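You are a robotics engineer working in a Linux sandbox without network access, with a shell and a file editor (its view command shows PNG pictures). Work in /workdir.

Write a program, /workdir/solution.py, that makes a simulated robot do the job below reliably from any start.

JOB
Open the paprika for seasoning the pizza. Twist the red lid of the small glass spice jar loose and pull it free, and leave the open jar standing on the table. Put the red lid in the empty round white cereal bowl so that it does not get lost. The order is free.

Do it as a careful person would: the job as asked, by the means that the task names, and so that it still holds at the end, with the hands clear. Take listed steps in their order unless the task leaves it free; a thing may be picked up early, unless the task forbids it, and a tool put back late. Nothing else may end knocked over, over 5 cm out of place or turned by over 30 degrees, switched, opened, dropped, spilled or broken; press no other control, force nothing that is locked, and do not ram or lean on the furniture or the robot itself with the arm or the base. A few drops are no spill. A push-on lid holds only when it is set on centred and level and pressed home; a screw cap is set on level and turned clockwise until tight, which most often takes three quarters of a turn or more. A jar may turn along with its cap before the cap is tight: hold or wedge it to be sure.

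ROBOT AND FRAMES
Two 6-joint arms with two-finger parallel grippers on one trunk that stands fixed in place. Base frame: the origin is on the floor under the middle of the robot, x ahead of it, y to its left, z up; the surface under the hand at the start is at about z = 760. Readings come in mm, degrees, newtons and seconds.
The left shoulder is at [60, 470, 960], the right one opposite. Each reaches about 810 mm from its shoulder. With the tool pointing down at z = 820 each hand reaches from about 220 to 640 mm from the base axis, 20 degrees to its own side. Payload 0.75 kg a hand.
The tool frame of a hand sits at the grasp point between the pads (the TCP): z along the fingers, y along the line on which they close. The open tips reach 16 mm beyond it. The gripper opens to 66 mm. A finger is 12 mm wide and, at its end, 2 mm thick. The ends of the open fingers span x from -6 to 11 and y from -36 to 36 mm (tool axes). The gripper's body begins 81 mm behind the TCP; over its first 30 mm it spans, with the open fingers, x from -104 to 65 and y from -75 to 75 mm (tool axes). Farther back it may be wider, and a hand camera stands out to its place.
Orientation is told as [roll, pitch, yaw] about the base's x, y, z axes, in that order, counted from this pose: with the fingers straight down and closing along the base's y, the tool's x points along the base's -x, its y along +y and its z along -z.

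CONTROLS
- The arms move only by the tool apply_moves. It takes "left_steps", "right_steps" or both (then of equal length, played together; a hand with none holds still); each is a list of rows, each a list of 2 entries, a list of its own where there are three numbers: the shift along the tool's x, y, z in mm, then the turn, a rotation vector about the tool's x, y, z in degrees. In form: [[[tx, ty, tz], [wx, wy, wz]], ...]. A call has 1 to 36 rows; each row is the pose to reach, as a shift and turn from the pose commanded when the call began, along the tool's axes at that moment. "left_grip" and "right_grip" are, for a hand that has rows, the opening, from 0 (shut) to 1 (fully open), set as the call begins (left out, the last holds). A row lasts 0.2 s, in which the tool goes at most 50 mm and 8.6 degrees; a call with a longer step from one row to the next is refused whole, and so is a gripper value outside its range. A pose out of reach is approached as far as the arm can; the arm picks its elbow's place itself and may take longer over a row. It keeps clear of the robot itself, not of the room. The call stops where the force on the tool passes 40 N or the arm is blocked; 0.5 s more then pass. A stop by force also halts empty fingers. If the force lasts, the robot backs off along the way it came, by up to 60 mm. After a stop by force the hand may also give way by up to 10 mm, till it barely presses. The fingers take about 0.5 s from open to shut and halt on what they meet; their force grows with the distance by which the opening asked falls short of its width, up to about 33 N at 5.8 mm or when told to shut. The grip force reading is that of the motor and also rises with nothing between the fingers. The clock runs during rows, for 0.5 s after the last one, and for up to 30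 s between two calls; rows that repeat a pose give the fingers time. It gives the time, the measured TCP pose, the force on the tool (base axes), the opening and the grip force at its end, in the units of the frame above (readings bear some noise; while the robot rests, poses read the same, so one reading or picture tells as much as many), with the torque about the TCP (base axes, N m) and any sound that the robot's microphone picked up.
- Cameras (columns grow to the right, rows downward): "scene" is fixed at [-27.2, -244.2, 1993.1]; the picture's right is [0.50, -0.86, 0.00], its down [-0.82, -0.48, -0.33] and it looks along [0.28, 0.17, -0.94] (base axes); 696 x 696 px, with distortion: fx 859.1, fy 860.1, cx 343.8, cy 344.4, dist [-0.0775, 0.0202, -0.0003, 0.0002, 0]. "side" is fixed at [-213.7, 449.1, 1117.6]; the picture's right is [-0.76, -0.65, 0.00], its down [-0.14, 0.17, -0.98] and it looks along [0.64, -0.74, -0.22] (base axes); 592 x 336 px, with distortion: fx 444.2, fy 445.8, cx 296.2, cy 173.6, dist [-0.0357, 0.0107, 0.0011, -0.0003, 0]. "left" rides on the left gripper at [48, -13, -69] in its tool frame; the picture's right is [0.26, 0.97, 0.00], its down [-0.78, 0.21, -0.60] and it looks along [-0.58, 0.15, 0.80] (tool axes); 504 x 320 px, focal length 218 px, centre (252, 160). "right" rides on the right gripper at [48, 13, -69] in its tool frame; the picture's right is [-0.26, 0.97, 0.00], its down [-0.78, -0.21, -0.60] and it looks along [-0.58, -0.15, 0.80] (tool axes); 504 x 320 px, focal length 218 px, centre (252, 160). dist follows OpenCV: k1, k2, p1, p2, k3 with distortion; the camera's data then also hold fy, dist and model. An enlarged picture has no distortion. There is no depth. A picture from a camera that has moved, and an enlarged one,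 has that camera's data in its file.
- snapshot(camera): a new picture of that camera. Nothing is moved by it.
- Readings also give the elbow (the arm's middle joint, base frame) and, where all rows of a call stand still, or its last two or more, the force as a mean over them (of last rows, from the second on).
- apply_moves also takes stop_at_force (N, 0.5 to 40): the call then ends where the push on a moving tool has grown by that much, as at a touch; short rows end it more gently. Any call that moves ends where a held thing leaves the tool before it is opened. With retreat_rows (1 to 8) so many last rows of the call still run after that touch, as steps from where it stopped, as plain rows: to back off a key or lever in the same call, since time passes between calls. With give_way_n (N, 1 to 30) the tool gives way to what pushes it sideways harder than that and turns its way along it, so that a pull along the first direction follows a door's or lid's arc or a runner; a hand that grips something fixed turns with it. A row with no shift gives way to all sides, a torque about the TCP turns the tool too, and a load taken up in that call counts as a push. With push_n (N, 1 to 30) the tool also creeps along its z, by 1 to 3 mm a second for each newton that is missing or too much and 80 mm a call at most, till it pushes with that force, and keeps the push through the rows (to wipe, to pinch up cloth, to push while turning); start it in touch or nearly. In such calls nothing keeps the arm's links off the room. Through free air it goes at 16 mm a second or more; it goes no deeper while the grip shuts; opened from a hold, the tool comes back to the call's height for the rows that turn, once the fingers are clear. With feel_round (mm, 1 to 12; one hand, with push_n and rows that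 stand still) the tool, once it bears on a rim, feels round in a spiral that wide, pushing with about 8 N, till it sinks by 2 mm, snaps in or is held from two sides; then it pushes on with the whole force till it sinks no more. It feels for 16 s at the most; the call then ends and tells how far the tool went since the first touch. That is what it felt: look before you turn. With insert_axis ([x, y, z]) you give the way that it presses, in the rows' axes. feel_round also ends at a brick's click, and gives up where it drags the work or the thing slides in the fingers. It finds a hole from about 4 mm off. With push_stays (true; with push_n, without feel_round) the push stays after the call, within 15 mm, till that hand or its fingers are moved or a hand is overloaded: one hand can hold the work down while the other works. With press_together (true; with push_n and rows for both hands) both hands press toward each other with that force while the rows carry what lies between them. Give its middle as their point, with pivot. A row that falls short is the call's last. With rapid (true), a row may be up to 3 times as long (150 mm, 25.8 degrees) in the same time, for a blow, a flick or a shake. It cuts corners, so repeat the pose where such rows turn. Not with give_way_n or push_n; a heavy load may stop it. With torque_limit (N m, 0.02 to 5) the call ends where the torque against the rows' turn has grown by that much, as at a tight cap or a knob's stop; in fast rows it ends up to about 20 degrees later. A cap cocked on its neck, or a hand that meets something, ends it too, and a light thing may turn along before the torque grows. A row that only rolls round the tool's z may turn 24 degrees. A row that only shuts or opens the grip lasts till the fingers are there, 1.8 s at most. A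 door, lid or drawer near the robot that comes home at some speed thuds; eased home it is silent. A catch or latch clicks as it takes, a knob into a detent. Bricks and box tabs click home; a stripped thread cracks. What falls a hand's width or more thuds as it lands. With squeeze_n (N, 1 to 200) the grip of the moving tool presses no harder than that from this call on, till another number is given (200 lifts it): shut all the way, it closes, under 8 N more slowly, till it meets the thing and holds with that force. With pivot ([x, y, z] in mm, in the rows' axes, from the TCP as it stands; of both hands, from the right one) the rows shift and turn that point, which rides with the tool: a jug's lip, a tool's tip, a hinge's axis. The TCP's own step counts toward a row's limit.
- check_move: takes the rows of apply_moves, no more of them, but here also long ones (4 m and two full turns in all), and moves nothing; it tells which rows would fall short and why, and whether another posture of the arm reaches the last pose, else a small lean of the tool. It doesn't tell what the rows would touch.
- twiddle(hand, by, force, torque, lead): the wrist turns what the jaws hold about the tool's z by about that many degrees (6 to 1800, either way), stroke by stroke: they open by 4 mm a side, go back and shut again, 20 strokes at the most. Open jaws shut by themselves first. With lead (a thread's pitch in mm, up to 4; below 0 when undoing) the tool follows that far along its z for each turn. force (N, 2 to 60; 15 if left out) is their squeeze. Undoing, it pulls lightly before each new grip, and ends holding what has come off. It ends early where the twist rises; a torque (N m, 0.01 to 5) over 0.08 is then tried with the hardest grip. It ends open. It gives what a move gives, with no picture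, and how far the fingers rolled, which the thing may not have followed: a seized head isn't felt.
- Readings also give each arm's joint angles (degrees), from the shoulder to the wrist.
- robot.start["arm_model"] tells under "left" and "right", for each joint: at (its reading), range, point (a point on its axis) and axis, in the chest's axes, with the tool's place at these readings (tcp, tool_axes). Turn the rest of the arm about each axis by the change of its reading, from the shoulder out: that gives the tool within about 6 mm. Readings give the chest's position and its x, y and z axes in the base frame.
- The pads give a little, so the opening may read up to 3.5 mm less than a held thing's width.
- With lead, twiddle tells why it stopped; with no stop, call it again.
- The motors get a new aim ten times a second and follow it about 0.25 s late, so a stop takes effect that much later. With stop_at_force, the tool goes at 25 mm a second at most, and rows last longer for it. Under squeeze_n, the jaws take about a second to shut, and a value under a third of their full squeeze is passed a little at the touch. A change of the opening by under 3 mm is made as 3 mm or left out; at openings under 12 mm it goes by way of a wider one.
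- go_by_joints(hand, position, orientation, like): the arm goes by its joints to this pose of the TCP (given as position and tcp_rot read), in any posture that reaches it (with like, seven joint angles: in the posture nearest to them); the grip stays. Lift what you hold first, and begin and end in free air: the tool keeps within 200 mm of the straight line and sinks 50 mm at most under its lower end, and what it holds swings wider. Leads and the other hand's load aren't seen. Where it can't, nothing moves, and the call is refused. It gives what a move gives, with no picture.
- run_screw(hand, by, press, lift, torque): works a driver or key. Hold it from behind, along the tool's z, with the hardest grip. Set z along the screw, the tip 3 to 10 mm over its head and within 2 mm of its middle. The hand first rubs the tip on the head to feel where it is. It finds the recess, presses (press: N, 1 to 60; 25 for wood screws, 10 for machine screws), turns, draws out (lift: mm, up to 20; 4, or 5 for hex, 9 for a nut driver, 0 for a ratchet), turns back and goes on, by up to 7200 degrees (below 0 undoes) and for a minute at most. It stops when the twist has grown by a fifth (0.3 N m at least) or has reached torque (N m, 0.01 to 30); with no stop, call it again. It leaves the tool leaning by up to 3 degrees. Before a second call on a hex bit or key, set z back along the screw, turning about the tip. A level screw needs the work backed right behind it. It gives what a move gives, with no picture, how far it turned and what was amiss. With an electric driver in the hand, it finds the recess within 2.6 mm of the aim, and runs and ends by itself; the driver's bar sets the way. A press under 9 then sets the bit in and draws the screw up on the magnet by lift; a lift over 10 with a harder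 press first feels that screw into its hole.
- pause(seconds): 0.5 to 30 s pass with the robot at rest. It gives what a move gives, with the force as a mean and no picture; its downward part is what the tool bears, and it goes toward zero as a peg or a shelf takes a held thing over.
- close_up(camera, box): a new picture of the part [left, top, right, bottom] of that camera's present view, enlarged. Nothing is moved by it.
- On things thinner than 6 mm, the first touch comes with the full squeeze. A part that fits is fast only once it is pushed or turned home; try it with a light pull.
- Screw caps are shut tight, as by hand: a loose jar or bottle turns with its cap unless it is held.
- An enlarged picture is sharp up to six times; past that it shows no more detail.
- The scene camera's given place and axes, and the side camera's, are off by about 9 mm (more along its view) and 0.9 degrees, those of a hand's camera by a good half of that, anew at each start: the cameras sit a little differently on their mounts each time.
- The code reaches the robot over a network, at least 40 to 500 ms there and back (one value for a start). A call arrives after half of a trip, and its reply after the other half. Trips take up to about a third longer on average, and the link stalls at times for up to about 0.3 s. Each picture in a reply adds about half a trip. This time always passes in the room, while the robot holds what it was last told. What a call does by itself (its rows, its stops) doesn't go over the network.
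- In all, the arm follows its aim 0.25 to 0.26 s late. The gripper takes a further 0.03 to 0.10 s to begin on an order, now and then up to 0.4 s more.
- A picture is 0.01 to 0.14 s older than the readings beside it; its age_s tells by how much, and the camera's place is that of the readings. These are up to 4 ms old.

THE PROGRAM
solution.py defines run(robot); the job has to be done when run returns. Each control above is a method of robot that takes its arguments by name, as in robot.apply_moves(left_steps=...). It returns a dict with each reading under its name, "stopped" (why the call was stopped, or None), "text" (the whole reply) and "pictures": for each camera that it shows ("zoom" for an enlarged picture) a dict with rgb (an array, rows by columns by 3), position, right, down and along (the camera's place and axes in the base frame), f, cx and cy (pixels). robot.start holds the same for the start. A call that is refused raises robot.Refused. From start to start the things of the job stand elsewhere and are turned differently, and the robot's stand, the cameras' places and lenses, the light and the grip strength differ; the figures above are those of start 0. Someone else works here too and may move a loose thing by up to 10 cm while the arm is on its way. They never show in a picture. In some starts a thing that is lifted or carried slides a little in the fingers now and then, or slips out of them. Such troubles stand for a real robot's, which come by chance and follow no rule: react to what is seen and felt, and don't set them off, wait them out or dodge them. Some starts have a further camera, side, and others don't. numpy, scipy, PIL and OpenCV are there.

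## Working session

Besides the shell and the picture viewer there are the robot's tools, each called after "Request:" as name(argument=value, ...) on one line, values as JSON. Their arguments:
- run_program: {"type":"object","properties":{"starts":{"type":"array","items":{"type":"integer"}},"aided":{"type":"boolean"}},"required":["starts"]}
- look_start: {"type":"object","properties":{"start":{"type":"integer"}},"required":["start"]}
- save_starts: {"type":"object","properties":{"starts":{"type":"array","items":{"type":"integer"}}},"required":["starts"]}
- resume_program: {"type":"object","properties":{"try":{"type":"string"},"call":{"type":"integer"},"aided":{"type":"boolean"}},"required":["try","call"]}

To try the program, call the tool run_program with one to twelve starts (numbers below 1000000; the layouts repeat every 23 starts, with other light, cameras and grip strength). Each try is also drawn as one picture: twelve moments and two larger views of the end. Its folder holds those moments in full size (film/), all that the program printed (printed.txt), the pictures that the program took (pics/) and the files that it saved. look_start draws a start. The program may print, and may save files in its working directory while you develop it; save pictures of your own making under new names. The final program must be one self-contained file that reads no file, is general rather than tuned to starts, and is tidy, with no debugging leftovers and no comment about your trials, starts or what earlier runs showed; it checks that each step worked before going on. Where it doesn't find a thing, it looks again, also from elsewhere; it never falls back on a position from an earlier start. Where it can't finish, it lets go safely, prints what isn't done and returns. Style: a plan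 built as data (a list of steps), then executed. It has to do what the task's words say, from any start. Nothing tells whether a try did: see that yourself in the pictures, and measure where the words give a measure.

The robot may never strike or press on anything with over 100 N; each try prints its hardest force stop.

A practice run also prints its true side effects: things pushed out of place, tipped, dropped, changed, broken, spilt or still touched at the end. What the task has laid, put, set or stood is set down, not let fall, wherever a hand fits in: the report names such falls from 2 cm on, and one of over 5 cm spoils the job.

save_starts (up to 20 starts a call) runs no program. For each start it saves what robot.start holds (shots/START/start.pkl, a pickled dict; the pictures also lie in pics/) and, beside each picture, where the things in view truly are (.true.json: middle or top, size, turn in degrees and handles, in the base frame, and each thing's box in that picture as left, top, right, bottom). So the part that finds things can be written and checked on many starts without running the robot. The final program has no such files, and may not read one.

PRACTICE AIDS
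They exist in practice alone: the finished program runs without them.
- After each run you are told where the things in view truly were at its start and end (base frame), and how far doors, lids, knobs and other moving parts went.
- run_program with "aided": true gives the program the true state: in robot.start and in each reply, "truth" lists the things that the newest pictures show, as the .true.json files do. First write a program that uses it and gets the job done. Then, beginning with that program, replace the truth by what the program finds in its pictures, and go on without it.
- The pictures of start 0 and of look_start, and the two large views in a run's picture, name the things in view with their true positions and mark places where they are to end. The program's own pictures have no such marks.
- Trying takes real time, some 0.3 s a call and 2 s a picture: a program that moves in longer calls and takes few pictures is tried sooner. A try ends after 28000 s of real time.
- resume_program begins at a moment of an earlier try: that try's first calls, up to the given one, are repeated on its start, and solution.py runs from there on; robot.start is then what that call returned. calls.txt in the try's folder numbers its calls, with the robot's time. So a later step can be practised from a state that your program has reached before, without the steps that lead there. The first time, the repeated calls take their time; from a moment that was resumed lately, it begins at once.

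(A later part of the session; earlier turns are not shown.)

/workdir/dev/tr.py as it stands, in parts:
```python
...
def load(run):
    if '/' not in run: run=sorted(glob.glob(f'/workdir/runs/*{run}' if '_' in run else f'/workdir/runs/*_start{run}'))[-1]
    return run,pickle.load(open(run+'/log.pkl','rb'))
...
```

Request:
run_program(starts=[483,486,489,492,495,498,500,501,502,503,504,505])

```text
start 483: the program ran to its end; ended at 197 s after 138 calls; force stops 0; side effects: none; picture: runs/035_start483/film.png
truly, at the start (base frame, mm): spice jar middle [364.0, 38.0, 810.0], turned -125.0 degrees; lid middle [364.0, 38.0, 854.0], turned -125.0 degrees; small bowl middle [334.0, -140.0, 794.0], turned 64.0 degrees; salt shaker middle [420.0, 270.0, 804.0], turned -90.0 degrees; mozzarella piece middle [582.0, 6.0, 794.0], turned -80.0 degrees; mozzarella crumb middle [577.0, 30.0, 772.0], turned -82.0 degrees; mozzarella piece middle [584.0, -19.0, 795.0], turned -87.0 degrees; mozzarella piece middle [599.0, 36.0, 790.0], turned -100.0 degrees; mozzarella piece middle [603.0, 8.0, 791.0], turned -92.0 degrees; mozzarella piece middle [597.0, -11.0, 778.0], turned -88.0 degrees; mozzarella piece middle [621.0, -13.0, 801.0], turned -56.0 degrees; mozzarella piece middle [613.0, 15.0, 778.0], turned -104.0 degrees; mozzarella piece middle [597.0, -35.0, 784.0], turned -98.0 degrees; mozzarella piece middle [614.0, -42.0, 805.0], turned -89.0 degrees; square bowl middle [634.0, 15.0, 804.0], turned -90.0 degrees; mozzarella crumb middle [627.0, 37.0, 769.0], turned -88.0 degrees
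truly, at the end (base frame, mm): spice jar middle [368.0, 36.0, 810.0], turned -124.0 degrees; lid middle [339.0, -138.0, 777.0], turned 97.0 degrees; small bowl middle [334.0, -141.0, 794.0], turned 64.0 degrees; salt shaker middle [420.0, 270.0, 804.0], turned -90.0 degrees; flowered plate middle [636.0, 218.0, 769.0], turned -90.0 degrees
Done: the open jar stands on the table and its lid lies in the bowl.

start 486: the program ran to its end; ended at 287 s after 176 calls; force stops 0; side effects: none; picture: runs/035_start486/film.png
truly, at the start (base frame, mm): spice jar middle [499.0, 116.0, 810.0], turned 46.0 degrees; lid middle [499.0, 116.0, 854.0], turned 46.0 degrees; small bowl middle [408.0, -110.0, 794.0], turned -127.0 degrees; salt shaker middle [420.0, 170.0, 804.0], turned -90.0 degrees; mozzarella piece middle [582.0, -95.0, 794.0], turned -80.0 degrees; mozzarella piece middle [584.0, -119.0, 795.0], turned -87.0 degrees; mozzarella crumb middle [576.0, -70.0, 772.0], turned -82.0 degrees; mozzarella piece middle [599.0, -65.0, 790.0], turned -100.0 degrees; mozzarella piece middle [603.0, -92.0, 791.0], turned -92.0 degrees; mozzarella piece middle [614.0, -142.0, 805.0], turned -89.0 degrees; mozzarella piece middle [597.0, -111.0, 778.0], turned -88.0 degrees; mozzarella piece middle [597.0, -135.0, 784.0], turned -98.0 degrees; mozzarella piece middle [621.0, -113.0, 801.0], turned -56.0 degrees; mozzarella piece middle [613.0, -85.0, 778.0], turned -104.0 degrees; square bowl middle [634.0, -85.0, 804.0], turned -90.0 degrees; mozzarella piece middle [628.0, -113.0, 786.0], turned -84.0 degrees
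truly, at the end (base frame, mm): spice jar middle [341.0, 15.0, 810.0], turned 46.0 degrees; lid middle [411.0, -108.0, 777.0], turned -96.0 degrees; small bowl middle [408.0, -112.0, 794.0], turned -127.0 degrees; salt shaker middle [420.0, 170.0, 804.0], turned -90.0 degrees; pastry brush middle [520.0, 480.0, 766.0], turned -85.0 degrees; wooden spoon middle [600.0, 450.0, 768.0], turned -94.0 degrees; mozzarella piece middle [584.0, -119.0, 795.0], turned -87.0 degrees; mozzarella piece middle [614.0, -142.0, 805.0], turned -89.0 degrees; mozzarella piece middle [597.0, -135.0, 784.0], turned -98.0 degrees
Done: the open jar stands on the table and its lid lies in the bowl.

start 489: the program ran to its end; ended at 286 s after 178 calls; force stops 0; side effects: none; picture: runs/035_start489/film.png
truly, at the start (base frame, mm): spice jar middle [490.0, 134.0, 810.0], turned 88.0 degrees; lid middle [490.0, 134.0, 854.0], turned 88.0 degrees; small bowl middle [350.0, -36.0, 794.0], turned 20.0 degrees; mozzarella piece middle [582.0, -44.0, 794.0], turned -80.0 degrees; mozzarella piece middle [584.0, -69.0, 795.0], turned -87.0 degrees; salt shaker middle [420.0, 220.0, 804.0], turned -90.0 degrees; mozzarella crumb middle [577.0, -20.0, 772.0], turned -82.0 degrees; mozzarella piece middle [603.0, -42.0, 791.0], turned -92.0 degrees; mozzarella piece middle [614.0, -92.0, 805.0], turned -89.0 degrees; mozzarella piece middle [599.0, -14.0, 790.0], turned -100.0 degrees; mozzarella piece middle [597.0, -85.0, 784.0], turned -98.0 degrees; mozzarella piece middle [597.0, -61.0, 778.0], turned -88.0 degrees; mozzarella piece middle [621.0, -63.0, 801.0], turned -56.0 degrees; mozzarella piece middle [613.0, -35.0, 778.0], turned -104.0 degrees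; square bowl middle [634.0, -35.0, 804.0], turned -90.0 degrees; mozzarella piece middle [628.0, -63.0, 786.0], turned -84.0 degrees
truly, at the end (base frame, mm): spice jar middle [293.0, 115.0, 810.0], turned 92.0 degrees; lid middle [350.0, -35.0, 777.0], turned -23.0 degrees; small bowl middle [349.0, -37.0, 794.0], turned 20.0 degrees; salt shaker middle [420.0, 220.0, 804.0], turned -90.0 degrees; pastry brush middle [520.0, 530.0, 766.0], turned -85.0 degrees; wooden spoon middle [600.0, 500.0, 768.0], turned -94.0 degrees
Done: the open jar stands on the table and its lid lies in the bowl.

start 492: the program ran to its end; ended at 228 s after 137 calls; force stops 0; side effects: none; picture: runs/035_start492/film.png
truly, at the start (base frame, mm): spice jar middle [324.0, 37.0, 810.0], turned -63.0 degrees; lid middle [324.0, 37.0, 854.0], turned -63.0 degrees; small bowl middle [350.0, -113.0, 794.0], turned 116.0 degrees; salt shaker middle [420.0, 220.0, 804.0], turned -90.0 degrees; mozzarella piece middle [584.0, -69.0, 795.0], turned -87.0 degrees; mozzarella piece middle [582.0, -44.0, 794.0], turned -80.0 degrees; mozzarella piece middle [614.0, -92.0, 805.0], turned -89.0 degrees; mozzarella piece middle [597.0, -85.0, 784.0], turned -98.0 degrees; mozzarella piece middle [621.0, -63.0, 801.0], turned -56.0 degrees; mozzarella piece middle [603.0, -42.0, 791.0], turned -92.0 degrees; mozzarella piece middle [599.0, -14.0, 790.0], turned -100.0 degrees; mozzarella piece middle [638.0, -98.0, 798.0], turned -91.0 degrees; square bowl middle [634.0, -35.0, 804.0], turned -90.0 degrees; mozzarella piece middle [660.0, -70.0, 795.0], turned -106.0 degrees; mozzarella piece middle [670.0, -43.0, 787.0], turned -174.0 degrees; mozzarella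 piece middle [671.0, -33.0, 773.0], turned -90.0 degrees
truly, at the end (base frame, mm): spice jar middle [327.0, 35.0, 810.0], turned -63.0 degrees; lid middle [356.0, -110.0, 777.0], turned 158.0 degrees; small bowl middle [350.0, -113.0, 794.0], turned 116.0 degrees; salt shaker middle [420.0, 220.0, 804.0], turned -90.0 degrees; pastry brush middle [520.0, 530.0, 766.0], turned -85.0 degrees; wooden spoon middle [600.0, 500.0, 768.0], turned -94.0 degrees
Done: the open jar stands on the table and its lid lies in the bowl.

start 495: the program ran to its end; ended at 278 s after 174 calls; force stops 0; side effects: none; picture: runs/035_start495/film.png
truly, at the start (base frame, mm): spice jar middle [432.0, 111.0, 810.0], turned 152.0 degrees; lid middle [432.0, 111.0, 854.0], turned 152.0 degrees; small bowl middle [470.0, -129.0, 794.0], turned 94.0 degrees; salt shaker middle [470.0, 270.0, 804.0], turned -90.0 degrees; mozzarella piece middle [634.0, -19.0, 795.0], turned -87.0 degrees; mozzarella piece middle [632.0, 6.0, 794.0], turned -80.0 degrees; mozzarella piece middle [664.0, -42.0, 805.0], turned -89.0 degrees; mozzarella piece middle [647.0, -35.0, 784.0], turned -98.0 degrees; mozzarella crumb middle [627.0, 30.0, 772.0], turned -82.0 degrees; mozzarella piece middle [647.0, -11.0, 778.0], turned -88.0 degrees; mozzarella piece middle [671.0, -13.0, 801.0], turned -56.0 degrees; mozzarella piece middle [653.0, 8.0, 791.0], turned -92.0 degrees; mozzarella piece middle [649.0, 36.0, 790.0], turned -100.0 degrees; mozzarella piece middle [675.0, -39.0, 785.0], turned -95.0 degrees; mozzarella piece middle [688.0, -48.0, 798.0], turned -91.0 degrees; mozzarella piece middle [678.0, -13.0, 786.0], turned -84.0 degrees
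truly, at the end (base frame, mm): spice jar middle [390.0, 24.0, 810.0], turned 151.0 degrees; lid middle [471.0, -130.0, 777.0], turned 37.0 degrees; small bowl middle [470.0, -129.0, 794.0], turned 94.0 degrees; salt shaker middle [470.0, 270.0, 804.0], turned -90.0 degrees; pastry brush middle [570.0, 580.0, 766.0], turned -85.0 degrees
Done: the open jar stands on the table and its lid lies in the bowl.

start 498: the program ran to its end; ended at 244 s after 174 calls; force stops 0; side effects: none; picture: runs/035_start498/film.png
truly, at the start (base frame, mm): spice jar middle [452.0, 153.0, 810.0], turned 42.0 degrees; lid middle [452.0, 153.0, 854.0], turned 42.0 degrees; small bowl middle [370.0, -105.0, 794.0], turned 139.0 degrees; salt shaker middle [420.0, 220.0, 804.0], turned -90.0 degrees; mozzarella piece middle [584.0, -69.0, 795.0], turned -87.0 degrees; mozzarella piece middle [582.0, -45.0, 794.0], turned -80.0 degrees; mozzarella piece middle [614.0, -92.0, 805.0], turned -89.0 degrees; mozzarella piece middle [597.0, -85.0, 784.0], turned -98.0 degrees; mozzarella piece middle [603.0, -42.0, 791.0], turned -92.0 degrees; mozzarella piece middle [621.0, -63.0, 801.0], turned -56.0 degrees; mozzarella piece middle [599.0, -15.0, 790.0], turned -100.0 degrees; mozzarella piece middle [613.0, -35.0, 778.0], turned -104.0 degrees; mozzarella piece middle [625.0, -89.0, 785.0], turned -95.0 degrees; mozzarella piece middle [638.0, -98.0, 798.0], turned -91.0 degrees; square bowl middle [634.0, -35.0, 804.0], turned -90.0 degrees; mozzarella piece middle [628.0, -63.0, 786.0], turned -84.0 degrees
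truly, at the end (base frame, mm): spice jar middle [335.0, 53.0, 810.0], turned 42.0 degrees; lid middle [360.0, -183.0, 777.0], turned -89.0 degrees; small bowl middle [357.0, -183.0, 794.0], turned 139.0 degrees; salt shaker middle [420.0, 220.0, 804.0], turned -90.0 degrees; pastry brush middle [520.0, 530.0, 766.0], turned -85.0 degrees; wooden spoon middle [600.0, 500.0, 768.0], turned -94.0 degrees
Done: the open jar stands on the table and its lid lies in the bowl.

start 500: the program ran to its end; ended at 198 s after 138 calls; force stops 0; side effects: none; picture: runs/035_start500/film.png
truly, at the start (base frame, mm): spice jar middle [488.0, -35.0, 810.0], turned 133.0 degrees; lid middle [488.0, -35.0, 854.0], turned 133.0 degrees; small bowl middle [352.0, -45.0, 794.0], turned 79.0 degrees; salt shaker middle [470.0, 270.0, 804.0], turned -90.0 degrees; mozzarella piece middle [632.0, 5.0, 794.0], turned -80.0 degrees; mozzarella crumb middle [627.0, 30.0, 772.0], turned -82.0 degrees; mozzarella piece middle [634.0, -19.0, 795.0], turned -87.0 degrees; mozzarella piece middle [664.0, -42.0, 805.0], turned -89.0 degrees; mozzarella piece middle [647.0, -35.0, 784.0], turned -98.0 degrees; mozzarella piece middle [649.0, 35.0, 790.0], turned -100.0 degrees; mozzarella piece middle [653.0, 8.0, 791.0], turned -92.0 degrees; sauce bowl middle [732.0, -203.0, 796.0], turned -90.0 degrees; mozzarella piece middle [688.0, -48.0, 798.0], turned -91.0 degrees; mozzarella piece middle [647.0, -11.0, 778.0], turned -88.0 degrees; mozzarella piece middle [671.0, -13.0, 801.0], turned -56.0 degrees; mozzarella piece middle [675.0, -39.0, 785.0], turned -95.0 degrees
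truly, at the end (base frame, mm): spice jar middle [485.0, -39.0, 810.0], turned 132.0 degrees; lid middle [353.0, -43.0, 777.0], turned 28.0 degrees; small bowl middle [353.0, -44.0, 794.0], turned 79.0 degrees; salt shaker middle [470.0, 270.0, 804.0], turned -90.0 degrees
Done: the open jar stands on the table and its lid lies in the bowl.

start 501: the program ran to its end; ended at 258 s after 173 calls; force stops 0; side effects: none; picture: runs/035_start501/film.png
truly, at the start (base frame, mm): spice jar middle [421.0, 64.0, 810.0], turned -4.0 degrees; lid middle [421.0, 64.0, 854.0], turned -4.0 degrees; small bowl middle [500.0, -255.0, 794.0], turned 116.0 degrees; salt shaker middle [520.0, 170.0, 804.0], turned -90.0 degrees
truly, at the end (base frame, mm): spice jar middle [422.0, 63.0, 810.0], turned -4.0 degrees; lid middle [501.0, -258.0, 777.0], turned -133.0 degrees; small bowl middle [500.0, -256.0, 794.0], turned 115.0 degrees; salt shaker middle [520.0, 170.0, 804.0], turned -90.0 degrees; pastry brush middle [620.0, 480.0, 766.0], turned -85.0 degrees
Done: the open jar stands on the table and its lid lies in the bowl.

start 502: the program ran to its end; ended at 279 s after 172 calls; force stops 0; side effects: none; picture: runs/035_start502/film.png
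truly, at the start (base frame, mm): spice jar middle [385.0, 113.0, 810.0], turned 137.0 degrees; lid middle [385.0, 113.0, 854.0], turned 137.0 degrees; small bowl middle [384.0, -129.0, 794.0], turned 179.0 degrees; salt shaker middle [470.0, 220.0, 804.0], turned -90.0 degrees
truly, at the end (base frame, mm): spice jar middle [352.0, 49.0, 810.0], turned 143.0 degrees; lid middle [384.0, -130.0, 777.0], turned -7.0 degrees; small bowl middle [385.0, -131.0, 794.0], turned 179.0 degrees; salt shaker middle [470.0, 220.0, 804.0], turned -90.0 degrees; pastry brush middle [570.0, 530.0, 766.0], turned -85.0 degrees; wooden spoon middle [650.0, 500.0, 768.0], turned -94.0 degrees
Done: the open jar stands on the table and its lid lies in the bowl.

start 503: the program ran to its end; ended at 213 s after 138 calls; force stops 0; side effects: none; picture: runs/035_start503/film.png
truly, at the start (base frame, mm): spice jar middle [363.0, 103.0, 810.0], turned -104.0 degrees; lid middle [363.0, 103.0, 854.0], turned -104.0 degrees; small bowl middle [433.0, -157.0, 794.0], turned -133.0 degrees; salt shaker middle [470.0, 320.0, 804.0], turned -90.0 degrees; mozzarella piece middle [634.0, 31.0, 795.0], turned -87.0 degrees; mozzarella piece middle [632.0, 56.0, 794.0], turned -80.0 degrees; mozzarella piece middle [664.0, 8.0, 805.0], turned -89.0 degrees; mozzarella piece middle [647.0, 15.0, 784.0], turned -98.0 degrees; mozzarella piece middle [647.0, 39.0, 778.0], turned -88.0 degrees; mozzarella piece middle [671.0, 37.0, 801.0], turned -56.0 degrees; mozzarella crumb middle [627.0, 80.0, 772.0], turned -82.0 degrees; mozzarella piece middle [653.0, 58.0, 791.0], turned -92.0 degrees; mozzarella piece middle [688.0, 2.0, 798.0], turned -91.0 degrees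; mozzarella piece middle [675.0, 11.0, 785.0], turned -95.0 degrees; mozzarella piece middle [649.0, 86.0, 790.0], turned -100.0 degrees; mozzarella piece middle [678.0, 37.0, 786.0], turned -84.0 degrees
truly, at the end (base frame, mm): spice jar middle [368.0, 101.0, 810.0], turned -103.0 degrees; lid middle [433.0, -158.0, 777.0], turned 141.0 degrees; small bowl middle [433.0, -157.0, 794.0], turned -133.0 degrees; salt shaker middle [470.0, 320.0, 804.0], turned -90.0 degrees; pizza pan middle [440.0, -680.0, 769.0], turned -90.0 degrees
Done: the open jar stands on the table and its lid lies in the bowl.

start 504: the program ran to its end; ended at 210 s after 140 calls; force stops 0; side effects: none; picture: runs/035_start504/film.png
truly, at the start (base frame, mm): spice jar middle [367.0, 84.0, 810.0], turned -99.0 degrees; lid middle [367.0, 84.0, 854.0], turned -99.0 degrees; small bowl middle [437.0, -97.0, 794.0], turned 2.0 degrees; salt shaker middle [470.0, 270.0, 804.0], turned -90.0 degrees; mozzarella piece middle [634.0, -19.0, 795.0], turned -87.0 degrees; mozzarella piece middle [632.0, 6.0, 794.0], turned -80.0 degrees
truly, at the end (base frame, mm): spice jar middle [361.0, 83.0, 810.0], turned -100.0 degrees; lid middle [439.0, -98.0, 777.0], turned 158.0 degrees; small bowl middle [439.0, -99.0, 794.0], turned 1.0 degrees; salt shaker middle [470.0, 270.0, 804.0], turned -90.0 degrees
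Done: the open jar stands on the table and its lid lies in the bowl.

start 505: the program ran to its end; ended at 259 s after 177 calls; force stops 0; side effects: none; picture: runs/035_start505/film.png
truly, at the start (base frame, mm): spice jar middle [487.0, 172.0, 810.0], turned -149.0 degrees; lid middle [487.0, 172.0, 854.0], turned -149.0 degrees; small bowl middle [353.0, -31.0, 794.0], turned -132.0 degrees; salt shaker middle [420.0, 220.0, 804.0], turned -90.0 degrees; mozzarella piece middle [582.0, -45.0, 794.0], turned -80.0 degrees; mozzarella piece middle [584.0, -69.0, 795.0], turned -87.0 degrees; mozzarella crumb middle [577.0, -20.0, 772.0], turned -82.0 degrees; mozzarella piece middle [614.0, -92.0, 805.0], turned -89.0 degrees; mozzarella piece middle [603.0, -42.0, 791.0], turned -92.0 degrees; mozzarella piece middle [597.0, -85.0, 784.0], turned -98.0 degrees; mozzarella piece middle [599.0, -15.0, 790.0], turned -100.0 degrees; mozzarella piece middle [621.0, -63.0, 801.0], turned -56.0 degrees; mozzarella piece middle [597.0, -61.0, 778.0], turned -88.0 degrees; mozzarella piece middle [613.0, -35.0, 778.0], turned -104.0 degrees; square bowl middle [634.0, -35.0, 804.0], turned -90.0 degrees; mozzarella piece middle [628.0, -63.0, 786.0], turned -84.0 degrees
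truly, at the end (base frame, mm): spice jar middle [306.0, 110.0, 810.0], turned -141.0 degrees; lid middle [354.0, -31.0, 777.0], turned 136.0 degrees; small bowl middle [352.0, -32.0, 794.0], turned -131.0 degrees; salt shaker middle [420.0, 220.0, 804.0], turned -90.0 degrees; wooden spoon middle [600.0, 500.0, 768.0], turned -94.0 degrees
Done: the open jar stands on the table and its lid lies in the bowl.
```

View /workdir/runs/035_start498/film.png

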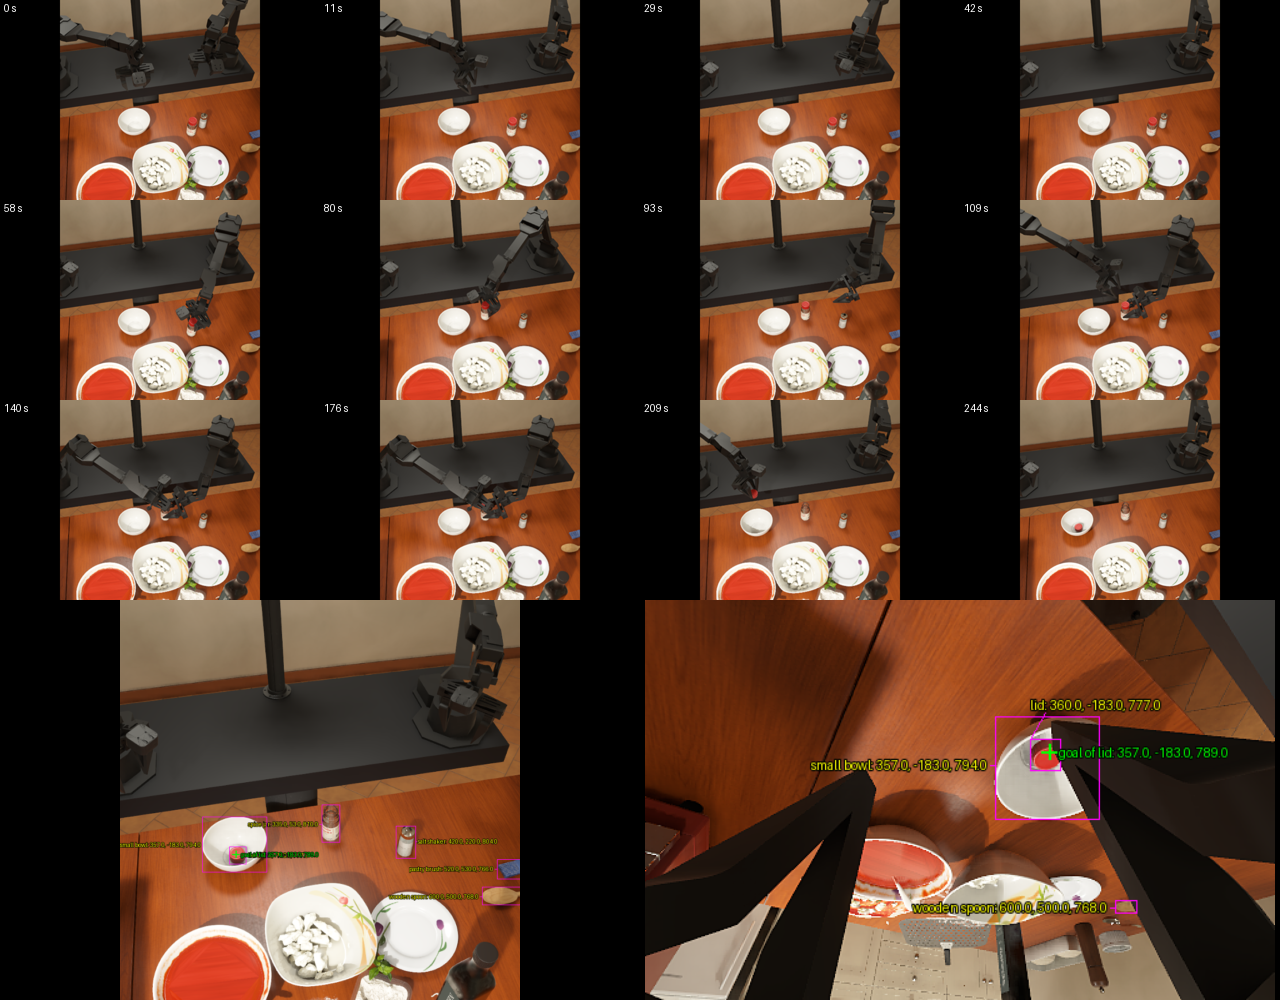

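```bash
cd /workdir && ls runs/035_start498/pics | grep png | head -50 | tr '\n' ' '; echo; head -14 runs/035_start498/calls.txt | cut -c1-200; ls runs/035_start498/film
```

```text
000_left.png 000_right.png 000_scene.png 000_side.png 004_scene.png 005_scene.png 007_right.png 011_right.png 014_right.png 018_right.png 022_left.png 025_left.png 029_left.png 032_left.png 036_left.png 038_scene.png 039_scene.png 040_scene.png 045_left.png 048_left.png 053_scene.png 054_scene.png 082_scene.png 087_left.png 090_left.png 091_scene.png 092_scene.png 101_right.png 104_right.png 107_right.png 120_right.png 132_right.png 143_right.png 155_right.png 175_right.png 178_right.png 181_right.png 199_right.png 201_right.png 203_scene.png 
1 2.4 s apply_moves
2 5.3 s apply_moves
3 5.4 s snapshot
4 5.6 s snapshot
5 6.9 s pause
6 6.9 s snapshot
7 10.7 s apply_moves
8 11.7 s pause
9 11.8 s snapshot
10 13.5 s apply_moves
11 14.6 s pause
12 14.6 s snapshot
13 16.4 s apply_moves
14 17.5 s pause
00_0s.png
01_11s.png
02_29s.png
03_42s.png
04_58s.png
05_80s.png
06_93s.png
07_109s.png
08_140s.png
09_176s.png
10_209s.png
11_244s.png
```

```bash
cd /workdir && sed -n '150,184p' runs/035_start498/calls.txt | cut -c1-60 | tr '\n' ';'; echo; python3 - <<'E'
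from PIL import Image
import json
d='/workdir/runs/035_start498/'
W=Image.new('RGB',(1512,640))
for i,n in enumerate(['143_right','155_right','175_right','178_right','181_right','201_right']):
    W.paste(Image.open(d+'pics/'+n+'.png'),(504*(i%3),320*(i//3)))
    print(n,json.load(open(d+'pics/'+n+'.json')).get('position'))
W.save('/tmp/m.png')
E
cat runs/035_start498/printed.txt
```

```text
150 214.9 s pause;151 215.0 s snapshot;152 216.5 s apply_moves;153 217.6 s pause;154 217.6 s snapshot;155 220.3 s apply_moves;156 222.3 s apply_moves;157 223.4 s apply_moves;158 224.6 s apply_moves;159 225.8 s apply_moves;160 226.9 s apply_moves;161 228.1 s apply_moves;162 229.7 s apply_moves;163 231.4 s apply_moves;164 233.6 s apply_moves;165 235.4 s apply_moves;166 236.9 s apply_moves;167 238.1 s apply_moves;168 239.7 s apply_moves;169 240.7 s pause;170 240.8 s snapshot;171 242.1 s pause;172 242.2 s snapshot;173 244.4 s apply_moves;174 244.4 s snapshot;
143_right [284.3, -24.7, 909.5]
155_right [283.8, -24.8, 910.5]
175_right [247.9, -226.9, 985.9]
178_right [254.5, -287.9, 942.4]
181_right [270.9, -280.1, 932.5]
201_right [279.6, -251.1, 1049.0]
Done: the open jar stands on the table and its lid lies in the bowl.
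```

View /tmp/m.png

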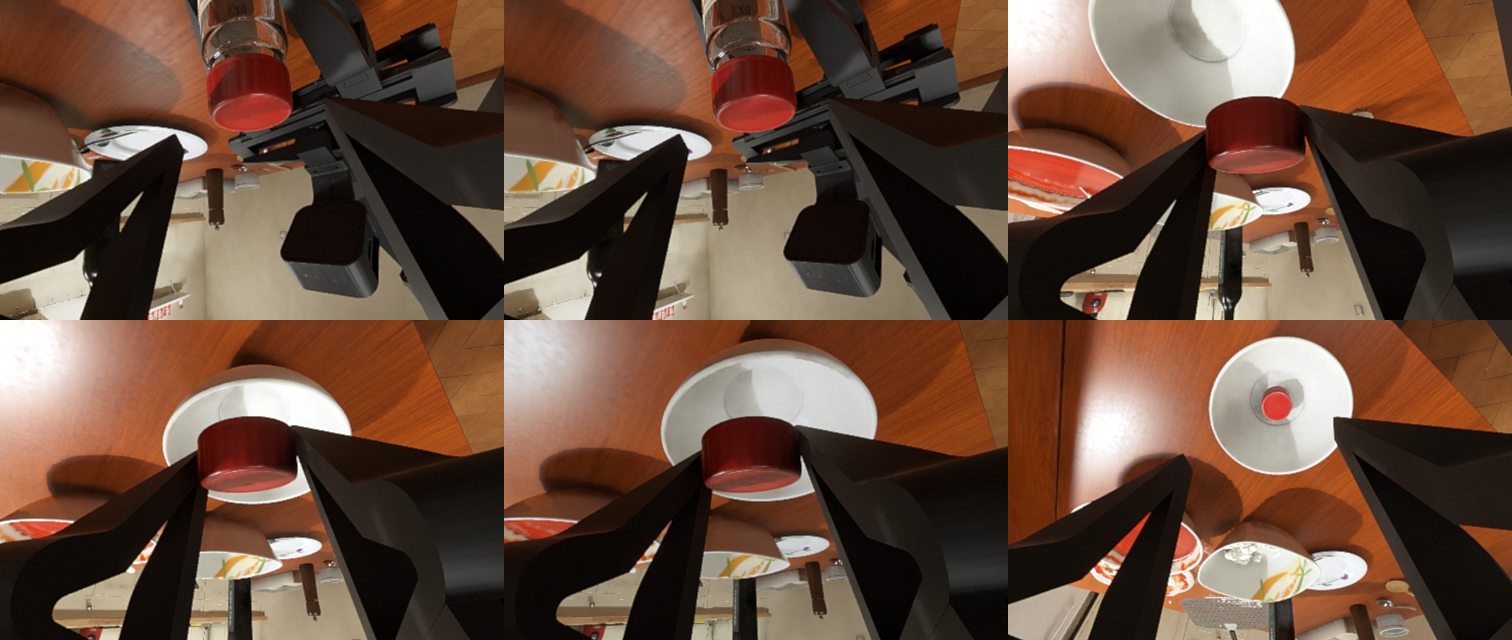

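Request:
run_program(starts=[484,485,487,488,490,491,493,494,496,497,499,512])

```text
start 484: the program ran to its end; ended at 203 s after 140 calls; force stops 0; side effects: none; picture: runs/036_start484/film.png
truly, at the start (base frame, mm): spice jar middle [338.0, 48.0, 810.0], turned -137.0 degrees; lid middle [338.0, 48.0, 854.0], turned -137.0 degrees; small bowl middle [388.0, -327.0, 794.0], turned 1.0 degrees; salt shaker middle [420.0, 170.0, 804.0], turned -90.0 degrees; mozzarella piece middle [582.0, -95.0, 794.0], turned -80.0 degrees; mozzarella piece middle [599.0, -65.0, 790.0], turned -100.0 degrees; mozzarella piece middle [584.0, -119.0, 795.0], turned -87.0 degrees; mozzarella piece middle [603.0, -92.0, 791.0], turned -92.0 degrees
truly, at the end (base frame, mm): spice jar middle [338.0, 49.0, 810.0], turned -132.0 degrees; lid middle [392.0, -321.0, 777.0], turned 76.0 degrees; small bowl middle [389.0, -322.0, 794.0], turned 2.0 degrees; salt shaker middle [420.0, 170.0, 804.0], turned -90.0 degrees; pastry brush middle [520.0, 480.0, 766.0], turned -85.0 degrees; wooden spoon middle [600.0, 450.0, 768.0], turned -94.0 degrees; mozzarella piece middle [584.0, -119.0, 795.0], turned -87.0 degrees; mozzarella piece middle [614.0, -142.0, 805.0], turned -89.0 degrees; mozzarella piece middle [597.0, -135.0, 784.0], turned -98.0 degrees
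Done: the open jar stands on the table and its lid lies in the bowl.

start 485: the program ran to its end; ended at 304 s after 170 calls; force stops 0; side effects: none; picture: runs/036_start485/film.png
truly, at the start (base frame, mm): spice jar middle [425.0, 87.0, 810.0], turned -69.0 degrees; lid middle [425.0, 87.0, 854.0], turned -69.0 degrees; small bowl middle [409.0, -172.0, 794.0], turned -172.0 degrees; salt shaker middle [470.0, 220.0, 804.0], turned -90.0 degrees; mozzarella piece middle [634.0, -69.0, 795.0], turned -87.0 degrees; mozzarella piece middle [632.0, -45.0, 794.0], turned -80.0 degrees; mozzarella piece middle [647.0, -85.0, 784.0], turned -98.0 degrees; mozzarella piece middle [664.0, -92.0, 805.0], turned -89.0 degrees; mozzarella crumb middle [627.0, -20.0, 772.0], turned -82.0 degrees; mozzarella piece middle [647.0, -61.0, 778.0], turned -88.0 degrees; mozzarella piece middle [653.0, -42.0, 791.0], turned -92.0 degrees; mozzarella piece middle [671.0, -63.0, 801.0], turned -56.0 degrees; mozzarella piece middle [649.0, -15.0, 790.0], turned -100.0 degrees; mozzarella piece middle [688.0, -98.0, 798.0], turned -91.0 degrees; mozzarella piece middle [663.0, -35.0, 778.0], turned -104.0 degrees; square bowl middle [684.0, -35.0, 804.0], turned -90.0 degrees
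truly, at the end (base frame, mm): spice jar middle [370.0, 45.0, 810.0], turned -57.0 degrees; lid middle [409.0, -170.0, 777.0], turned 141.0 degrees; small bowl middle [409.0, -175.0, 794.0], turned -172.0 degrees; salt shaker middle [470.0, 220.0, 804.0], turned -90.0 degrees
Done: the open jar stands on the table and its lid lies in the bowl.

start 487: the program ran to its end; ended at 304 s after 176 calls; force stops 0; side effects: none; picture: runs/036_start487/film.png
truly, at the start (base frame, mm): spice jar middle [445.0, 135.0, 810.0], turned -18.0 degrees; lid middle [445.0, 135.0, 854.0], turned -18.0 degrees; small bowl middle [502.0, -164.0, 794.0], turned -7.0 degrees; salt shaker middle [470.0, 320.0, 804.0], turned -90.0 degrees; mozzarella piece middle [634.0, 31.0, 795.0], turned -87.0 degrees; mozzarella piece middle [632.0, 55.0, 794.0], turned -80.0 degrees; mozzarella piece middle [664.0, 8.0, 805.0], turned -89.0 degrees; mozzarella piece middle [647.0, 15.0, 784.0], turned -98.0 degrees; mozzarella piece middle [647.0, 39.0, 778.0], turned -88.0 degrees; mozzarella piece middle [671.0, 37.0, 801.0], turned -56.0 degrees; mozzarella piece middle [653.0, 58.0, 791.0], turned -92.0 degrees; mozzarella piece middle [688.0, 2.0, 798.0], turned -91.0 degrees; mozzarella piece middle [675.0, 11.0, 785.0], turned -95.0 degrees; mozzarella piece middle [649.0, 85.0, 790.0], turned -100.0 degrees; mozzarella piece middle [678.0, 37.0, 786.0], turned -84.0 degrees; mozzarella piece middle [663.0, 65.0, 778.0], turned -104.0 degrees
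truly, at the end (base frame, mm): spice jar middle [409.0, 14.0, 810.0], turned -16.0 degrees; lid middle [504.0, -165.0, 777.0], turned -157.0 degrees; small bowl middle [504.0, -167.0, 794.0], turned -7.0 degrees; salt shaker middle [470.0, 320.0, 804.0], turned -90.0 degrees; pizza pan middle [440.0, -680.0, 769.0], turned -90.0 degrees; pastry brush middle [570.0, 630.0, 766.0], turned -85.0 degrees
Done: the open jar stands on the table and its lid lies in the bowl.

start 488: the program ran to its end; ended at 224 s after 137 calls; force stops 0; side effects: none; picture: runs/036_start488/film.png
truly, at the start (base frame, mm): spice jar middle [325.0, 29.0, 810.0], turned 48.0 degrees; lid middle [325.0, 29.0, 854.0], turned 48.0 degrees; small bowl middle [384.0, -121.0, 794.0], turned -61.0 degrees; salt shaker middle [420.0, 270.0, 804.0], turned -90.0 degrees; mozzarella crumb middle [577.0, 30.0, 772.0], turned -82.0 degrees; mozzarella piece middle [582.0, 5.0, 794.0], turned -80.0 degrees; mozzarella piece middle [599.0, 35.0, 790.0], turned -100.0 degrees; flowered plate middle [636.0, 217.0, 769.0], turned -90.0 degrees; mozzarella piece middle [584.0, -19.0, 795.0], turned -87.0 degrees; mozzarella piece middle [603.0, 8.0, 791.0], turned -92.0 degrees; mozzarella crumb middle [639.0, 76.0, 773.0], turned -75.0 degrees; mozzarella piece middle [613.0, 15.0, 778.0], turned -104.0 degrees; mozzarella piece middle [597.0, -11.0, 778.0], turned -88.0 degrees; square bowl middle [634.0, 15.0, 804.0], turned -90.0 degrees; mozzarella piece middle [621.0, -13.0, 801.0], turned -56.0 degrees; mozzarella crumb middle [627.0, 37.0, 769.0], turned -88.0 degrees
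truly, at the end (base frame, mm): spice jar middle [329.0, 29.0, 810.0], turned 54.0 degrees; lid middle [391.0, -116.0, 777.0], turned -78.0 degrees; small bowl middle [383.0, -122.0, 794.0], turned -61.0 degrees; salt shaker middle [420.0, 270.0, 804.0], turned -90.0 degrees; pastry brush middle [520.0, 580.0, 766.0], turned -85.0 degrees; wooden spoon middle [600.0, 550.0, 768.0], turned -94.0 degrees; flowered plate middle [636.0, 217.0, 769.0], turned -90.0 degrees
Done: the open jar stands on the table and its lid lies in the bowl.

start 490: the program ran to its end; ended at 285 s after 173 calls; force stops 0; side effects: none; picture: runs/036_start490/film.png
truly, at the start (base frame, mm): spice jar middle [441.0, 136.0, 810.0], turned 102.0 degrees; lid middle [441.0, 136.0, 854.0], turned 102.0 degrees; small bowl middle [383.0, -55.0, 794.0], turned 136.0 degrees; salt shaker middle [420.0, 370.0, 804.0], turned -90.0 degrees; mozzarella piece middle [584.0, 81.0, 795.0], turned -87.0 degrees; mozzarella piece middle [614.0, 58.0, 805.0], turned -89.0 degrees; mozzarella piece middle [582.0, 105.0, 794.0], turned -80.0 degrees; mozzarella piece middle [597.0, 65.0, 784.0], turned -98.0 degrees; mozzarella piece middle [621.0, 87.0, 801.0], turned -56.0 degrees; mozzarella piece middle [638.0, 52.0, 798.0], turned -91.0 degrees; mozzarella piece middle [597.0, 89.0, 778.0], turned -88.0 degrees; mozzarella piece middle [625.0, 61.0, 785.0], turned -95.0 degrees; mozzarella piece middle [603.0, 108.0, 791.0], turned -92.0 degrees; mozzarella crumb middle [577.0, 130.0, 772.0], turned -82.0 degrees; sauce bowl middle [682.0, -103.0, 796.0], turned -90.0 degrees; flowered plate middle [636.0, 317.0, 769.0], turned -90.0 degrees
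truly, at the end (base frame, mm): spice jar middle [328.0, 77.0, 810.0], turned 100.0 degrees; lid middle [343.0, -126.0, 777.0], turned -26.0 degrees; small bowl middle [342.0, -132.0, 794.0], turned 135.0 degrees; salt shaker middle [420.0, 370.0, 804.0], turned -90.0 degrees; pizza pan middle [390.0, -630.0, 769.0], turned -90.0 degrees; flowered plate middle [636.0, 317.0, 769.0], turned -90.0 degrees; mozzarella crumb middle [577.0, 130.0, 772.0], turned -82.0 degrees; mozzarella piece middle [582.0, 105.0, 794.0], turned -80.0 degrees; mozzarella piece middle [599.0, 135.0, 790.0], turned -100.0 degrees
truly, parts that move: oven power switch turns from 0 (shut) to 90 (open) degrees: 0 at the start, 0 to 0 on the way, 0 at the end
Done: the open jar stands on the table and its lid lies in the bowl.

start 491: the program ran to its end; ended at 257 s after 162 calls; force stops 0; side effects: none; picture: runs/036_start491/film.png
truly, at the start (base frame, mm): spice jar middle [379.0, 111.0, 810.0], turned 71.0 degrees; lid middle [379.0, 111.0, 854.0], turned 71.0 degrees; small bowl middle [345.0, -29.0, 794.0], turned 112.0 degrees; salt shaker middle [470.0, 270.0, 804.0], turned -90.0 degrees; mozzarella piece middle [634.0, -19.0, 795.0], turned -87.0 degrees
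truly, at the end (base frame, mm): spice jar middle [384.0, 112.0, 810.0], turned 74.0 degrees; lid middle [374.0, -91.0, 777.0], turned -42.0 degrees; small bowl middle [371.0, -91.0, 794.0], turned 114.0 degrees; salt shaker middle [470.0, 270.0, 804.0], turned -90.0 degrees
Done: the open jar stands on the table and its lid lies in the bowl.

start 493: the program ran to its end; ended at 283 s after 172 calls; force stops 0; side effects: none; picture: runs/036_start493/film.png
truly, at the start (base frame, mm): spice jar middle [371.0, 96.0, 810.0], turned 95.0 degrees; lid middle [371.0, 96.0, 854.0], turned 95.0 degrees; small bowl middle [342.0, -140.0, 794.0], turned 119.0 degrees; salt shaker middle [420.0, 170.0, 804.0], turned -90.0 degrees; mozzarella piece middle [582.0, -94.0, 794.0], turned -80.0 degrees; mozzarella piece middle [584.0, -119.0, 795.0], turned -87.0 degrees; mozzarella crumb middle [577.0, -70.0, 772.0], turned -82.0 degrees; mozzarella piece middle [599.0, -64.0, 790.0], turned -100.0 degrees; mozzarella piece middle [603.0, -92.0, 791.0], turned -92.0 degrees; pastry brush middle [520.0, 480.0, 766.0], turned -85.0 degrees; mozzarella piece middle [614.0, -142.0, 805.0], turned -89.0 degrees; flowered plate middle [636.0, 118.0, 769.0], turned -90.0 degrees; mozzarella piece middle [597.0, -135.0, 784.0], turned -98.0 degrees; mozzarella piece middle [621.0, -113.0, 801.0], turned -56.0 degrees; mozzarella piece middle [597.0, -111.0, 778.0], turned -88.0 degrees; mozzarella piece middle [613.0, -85.0, 778.0], turned -104.0 degrees
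truly, at the end (base frame, mm): spice jar middle [319.0, 54.0, 810.0], turned 94.0 degrees; lid middle [345.0, -135.0, 777.0], turned -28.0 degrees; small bowl middle [342.0, -140.0, 794.0], turned 119.0 degrees; salt shaker middle [420.0, 170.0, 804.0], turned -90.0 degrees; pastry brush middle [520.0, 480.0, 766.0], turned -85.0 degrees; wooden spoon middle [600.0, 450.0, 768.0], turned -94.0 degrees; mozzarella piece middle [584.0, -119.0, 795.0], turned -87.0 degrees; mozzarella piece middle [614.0, -142.0, 805.0], turned -89.0 degrees; mozzarella piece middle [597.0, -135.0, 784.0], turned -98.0 degrees; mozzarella piece middle [582.0, -94.0, 794.0], turned -80.0 degrees; sauce bowl middle [682.0, -303.0, 796.0], turned -90.0 degrees
Done: the open jar stands on the table and its lid lies in the bowl.

start 494: the program ran to its end; ended at 246 s after 171 calls; force stops 0; side effects: none; picture: runs/036_start494/film.png
truly, at the start (base frame, mm): spice jar middle [458.0, 32.0, 810.0], turned 99.0 degrees; lid middle [458.0, 32.0, 854.0], turned 99.0 degrees; small bowl middle [322.0, -125.0, 794.0], turned -46.0 degrees; salt shaker middle [420.0, 270.0, 804.0], turned -90.0 degrees; mozzarella piece middle [584.0, -19.0, 795.0], turned -87.0 degrees; mozzarella piece middle [582.0, 6.0, 794.0], turned -80.0 degrees; mozzarella piece middle [614.0, -42.0, 805.0], turned -89.0 degrees; mozzarella piece middle [597.0, -35.0, 784.0], turned -98.0 degrees; mozzarella piece middle [621.0, -13.0, 801.0], turned -56.0 degrees; mozzarella piece middle [597.0, -11.0, 778.0], turned -88.0 degrees; mozzarella piece middle [603.0, 8.0, 791.0], turned -92.0 degrees; mozzarella piece middle [638.0, -48.0, 798.0], turned -91.0 degrees; mozzarella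 piece middle [625.0, -39.0, 785.0], turned -95.0 degrees; mozzarella piece middle [599.0, 36.0, 790.0], turned -100.0 degrees; mozzarella piece middle [628.0, -13.0, 786.0], turned -84.0 degrees; mozzarella piece middle [613.0, 15.0, 778.0], turned -104.0 degrees
truly, at the end (base frame, mm): spice jar middle [453.0, -9.0, 810.0], turned 100.0 degrees; lid middle [324.0, -123.0, 777.0], turned -24.0 degrees; small bowl middle [325.0, -125.0, 794.0], turned -46.0 degrees; salt shaker middle [420.0, 270.0, 804.0], turned -90.0 degrees; pastry brush middle [520.0, 580.0, 766.0], turned -85.0 degrees; wooden spoon middle [600.0, 550.0, 768.0], turned -94.0 degrees; flowered plate middle [636.0, 218.0, 769.0], turned -90.0 degrees; pizza pan middle [390.0, -730.0, 769.0], turned -90.0 degrees
Done: the open jar stands on the table and its lid lies in the bowl.

start 496: the program ran to its end; ended at 291 s after 166 calls; force stops 0; side effects: none; picture: runs/036_start496/film.png
truly, at the start (base frame, mm): spice jar middle [418.0, 96.0, 810.0], turned 87.0 degrees; lid middle [418.0, 96.0, 854.0], turned 87.0 degrees; small bowl middle [440.0, -60.0, 794.0], turned -133.0 degrees; salt shaker middle [520.0, 270.0, 804.0], turned -90.0 degrees
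truly, at the end (base frame, mm): spice jar middle [397.0, 72.0, 810.0], turned 86.0 degrees; lid middle [440.0, -59.0, 777.0], turned -7.0 degrees; small bowl middle [440.0, -60.0, 794.0], turned -133.0 degrees; salt shaker middle [520.0, 270.0, 804.0], turned -90.0 degrees
Done: the open jar stands on the table and its lid lies in the bowl.

start 497: the program ran to its end; ended at 274 s after 173 calls; force stops 0; side effects: none; picture: runs/036_start497/film.png
truly, at the start (base frame, mm): spice jar middle [372.0, 146.0, 810.0], turned 118.0 degrees; lid middle [372.0, 146.0, 854.0], turned 118.0 degrees; small bowl middle [513.0, -163.0, 794.0], turned 175.0 degrees; salt shaker middle [470.0, 320.0, 804.0], turned -90.0 degrees
truly, at the end (base frame, mm): spice jar middle [358.0, 48.0, 810.0], turned 126.0 degrees; lid middle [515.0, -156.0, 777.0], turned -46.0 degrees; small bowl middle [513.0, -162.0, 794.0], turned 176.0 degrees; salt shaker middle [470.0, 320.0, 804.0], turned -90.0 degrees; pizza pan middle [440.0, -680.0, 769.0], turned -90.0 degrees
Done: the open jar stands on the table and its lid lies in the bowl.

start 499: the program ran to its end; ended at 289 s after 177 calls; force stops 0; side effects: none; picture: runs/036_start499/film.png
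truly, at the start (base frame, mm): spice jar middle [477.0, 172.0, 810.0], turned 57.0 degrees; lid middle [477.0, 172.0, 854.0], turned 57.0 degrees; small bowl middle [393.0, -120.0, 794.0], turned -88.0 degrees; mozzarella piece middle [634.0, 31.0, 795.0], turned -87.0 degrees; mozzarella piece middle [632.0, 55.0, 794.0], turned -80.0 degrees; mozzarella piece middle [664.0, 8.0, 805.0], turned -89.0 degrees; mozzarella piece middle [647.0, 15.0, 784.0], turned -98.0 degrees; mozzarella crumb middle [627.0, 80.0, 772.0], turned -82.0 degrees; mozzarella piece middle [647.0, 39.0, 778.0], turned -88.0 degrees; mozzarella piece middle [671.0, 37.0, 801.0], turned -56.0 degrees; mozzarella piece middle [653.0, 58.0, 791.0], turned -92.0 degrees; mozzarella piece middle [649.0, 85.0, 790.0], turned -100.0 degrees; salt shaker middle [470.0, 320.0, 804.0], turned -90.0 degrees; mozzarella piece middle [675.0, 11.0, 785.0], turned -95.0 degrees; mozzarella piece middle [688.0, 2.0, 798.0], turned -91.0 degrees; mozzarella piece middle [678.0, 37.0, 786.0], turned -84.0 degrees
truly, at the end (base frame, mm): spice jar middle [381.0, 46.0, 810.0], turned 58.0 degrees; lid middle [394.0, -120.0, 777.0], turned -75.0 degrees; small bowl middle [391.0, -119.0, 794.0], turned -88.0 degrees; salt shaker middle [470.0, 320.0, 804.0], turned -90.0 degrees; pizza pan middle [440.0, -680.0, 769.0], turned -90.0 degrees
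Done: the open jar stands on the table and its lid lies in the bowl.

start 512: the program ran to its end; ended at 255 s after 176 calls; force stops 0; side effects: none; picture: runs/036_start512/film.png
truly, at the start (base frame, mm): spice jar middle [490.0, 134.0, 810.0], turned 88.0 degrees; lid middle [490.0, 134.0, 854.0], turned 88.0 degrees; small bowl middle [350.0, -36.0, 794.0], turned 20.0 degrees; mozzarella piece middle [584.0, -69.0, 795.0], turned -87.0 degrees; mozzarella piece middle [582.0, -44.0, 794.0], turned -80.0 degrees; mozzarella piece middle [614.0, -92.0, 805.0], turned -89.0 degrees; mozzarella piece middle [597.0, -85.0, 784.0], turned -98.0 degrees; mozzarella crumb middle [577.0, -20.0, 772.0], turned -82.0 degrees; mozzarella piece middle [603.0, -42.0, 791.0], turned -92.0 degrees; mozzarella piece middle [621.0, -63.0, 801.0], turned -56.0 degrees; salt shaker middle [420.0, 220.0, 804.0], turned -90.0 degrees; mozzarella piece middle [597.0, -61.0, 778.0], turned -88.0 degrees; mozzarella piece middle [599.0, -14.0, 790.0], turned -100.0 degrees; mozzarella piece middle [638.0, -98.0, 798.0], turned -91.0 degrees; square bowl middle [634.0, -35.0, 804.0], turned -90.0 degrees; mozzarella piece middle [660.0, -70.0, 795.0], turned -106.0 degrees
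truly, at the end (base frame, mm): spice jar middle [313.0, 112.0, 810.0], turned 86.0 degrees; lid middle [351.0, -33.0, 777.0], turned -21.0 degrees; small bowl middle [350.0, -36.0, 794.0], turned 20.0 degrees; salt shaker middle [420.0, 220.0, 804.0], turned -90.0 degrees; pastry brush middle [520.0, 530.0, 766.0], turned -85.0 degrees; wooden spoon middle [600.0, 500.0, 768.0], turned -94.0 degrees
Done: the open jar stands on the table and its lid lies in the bowl.
```

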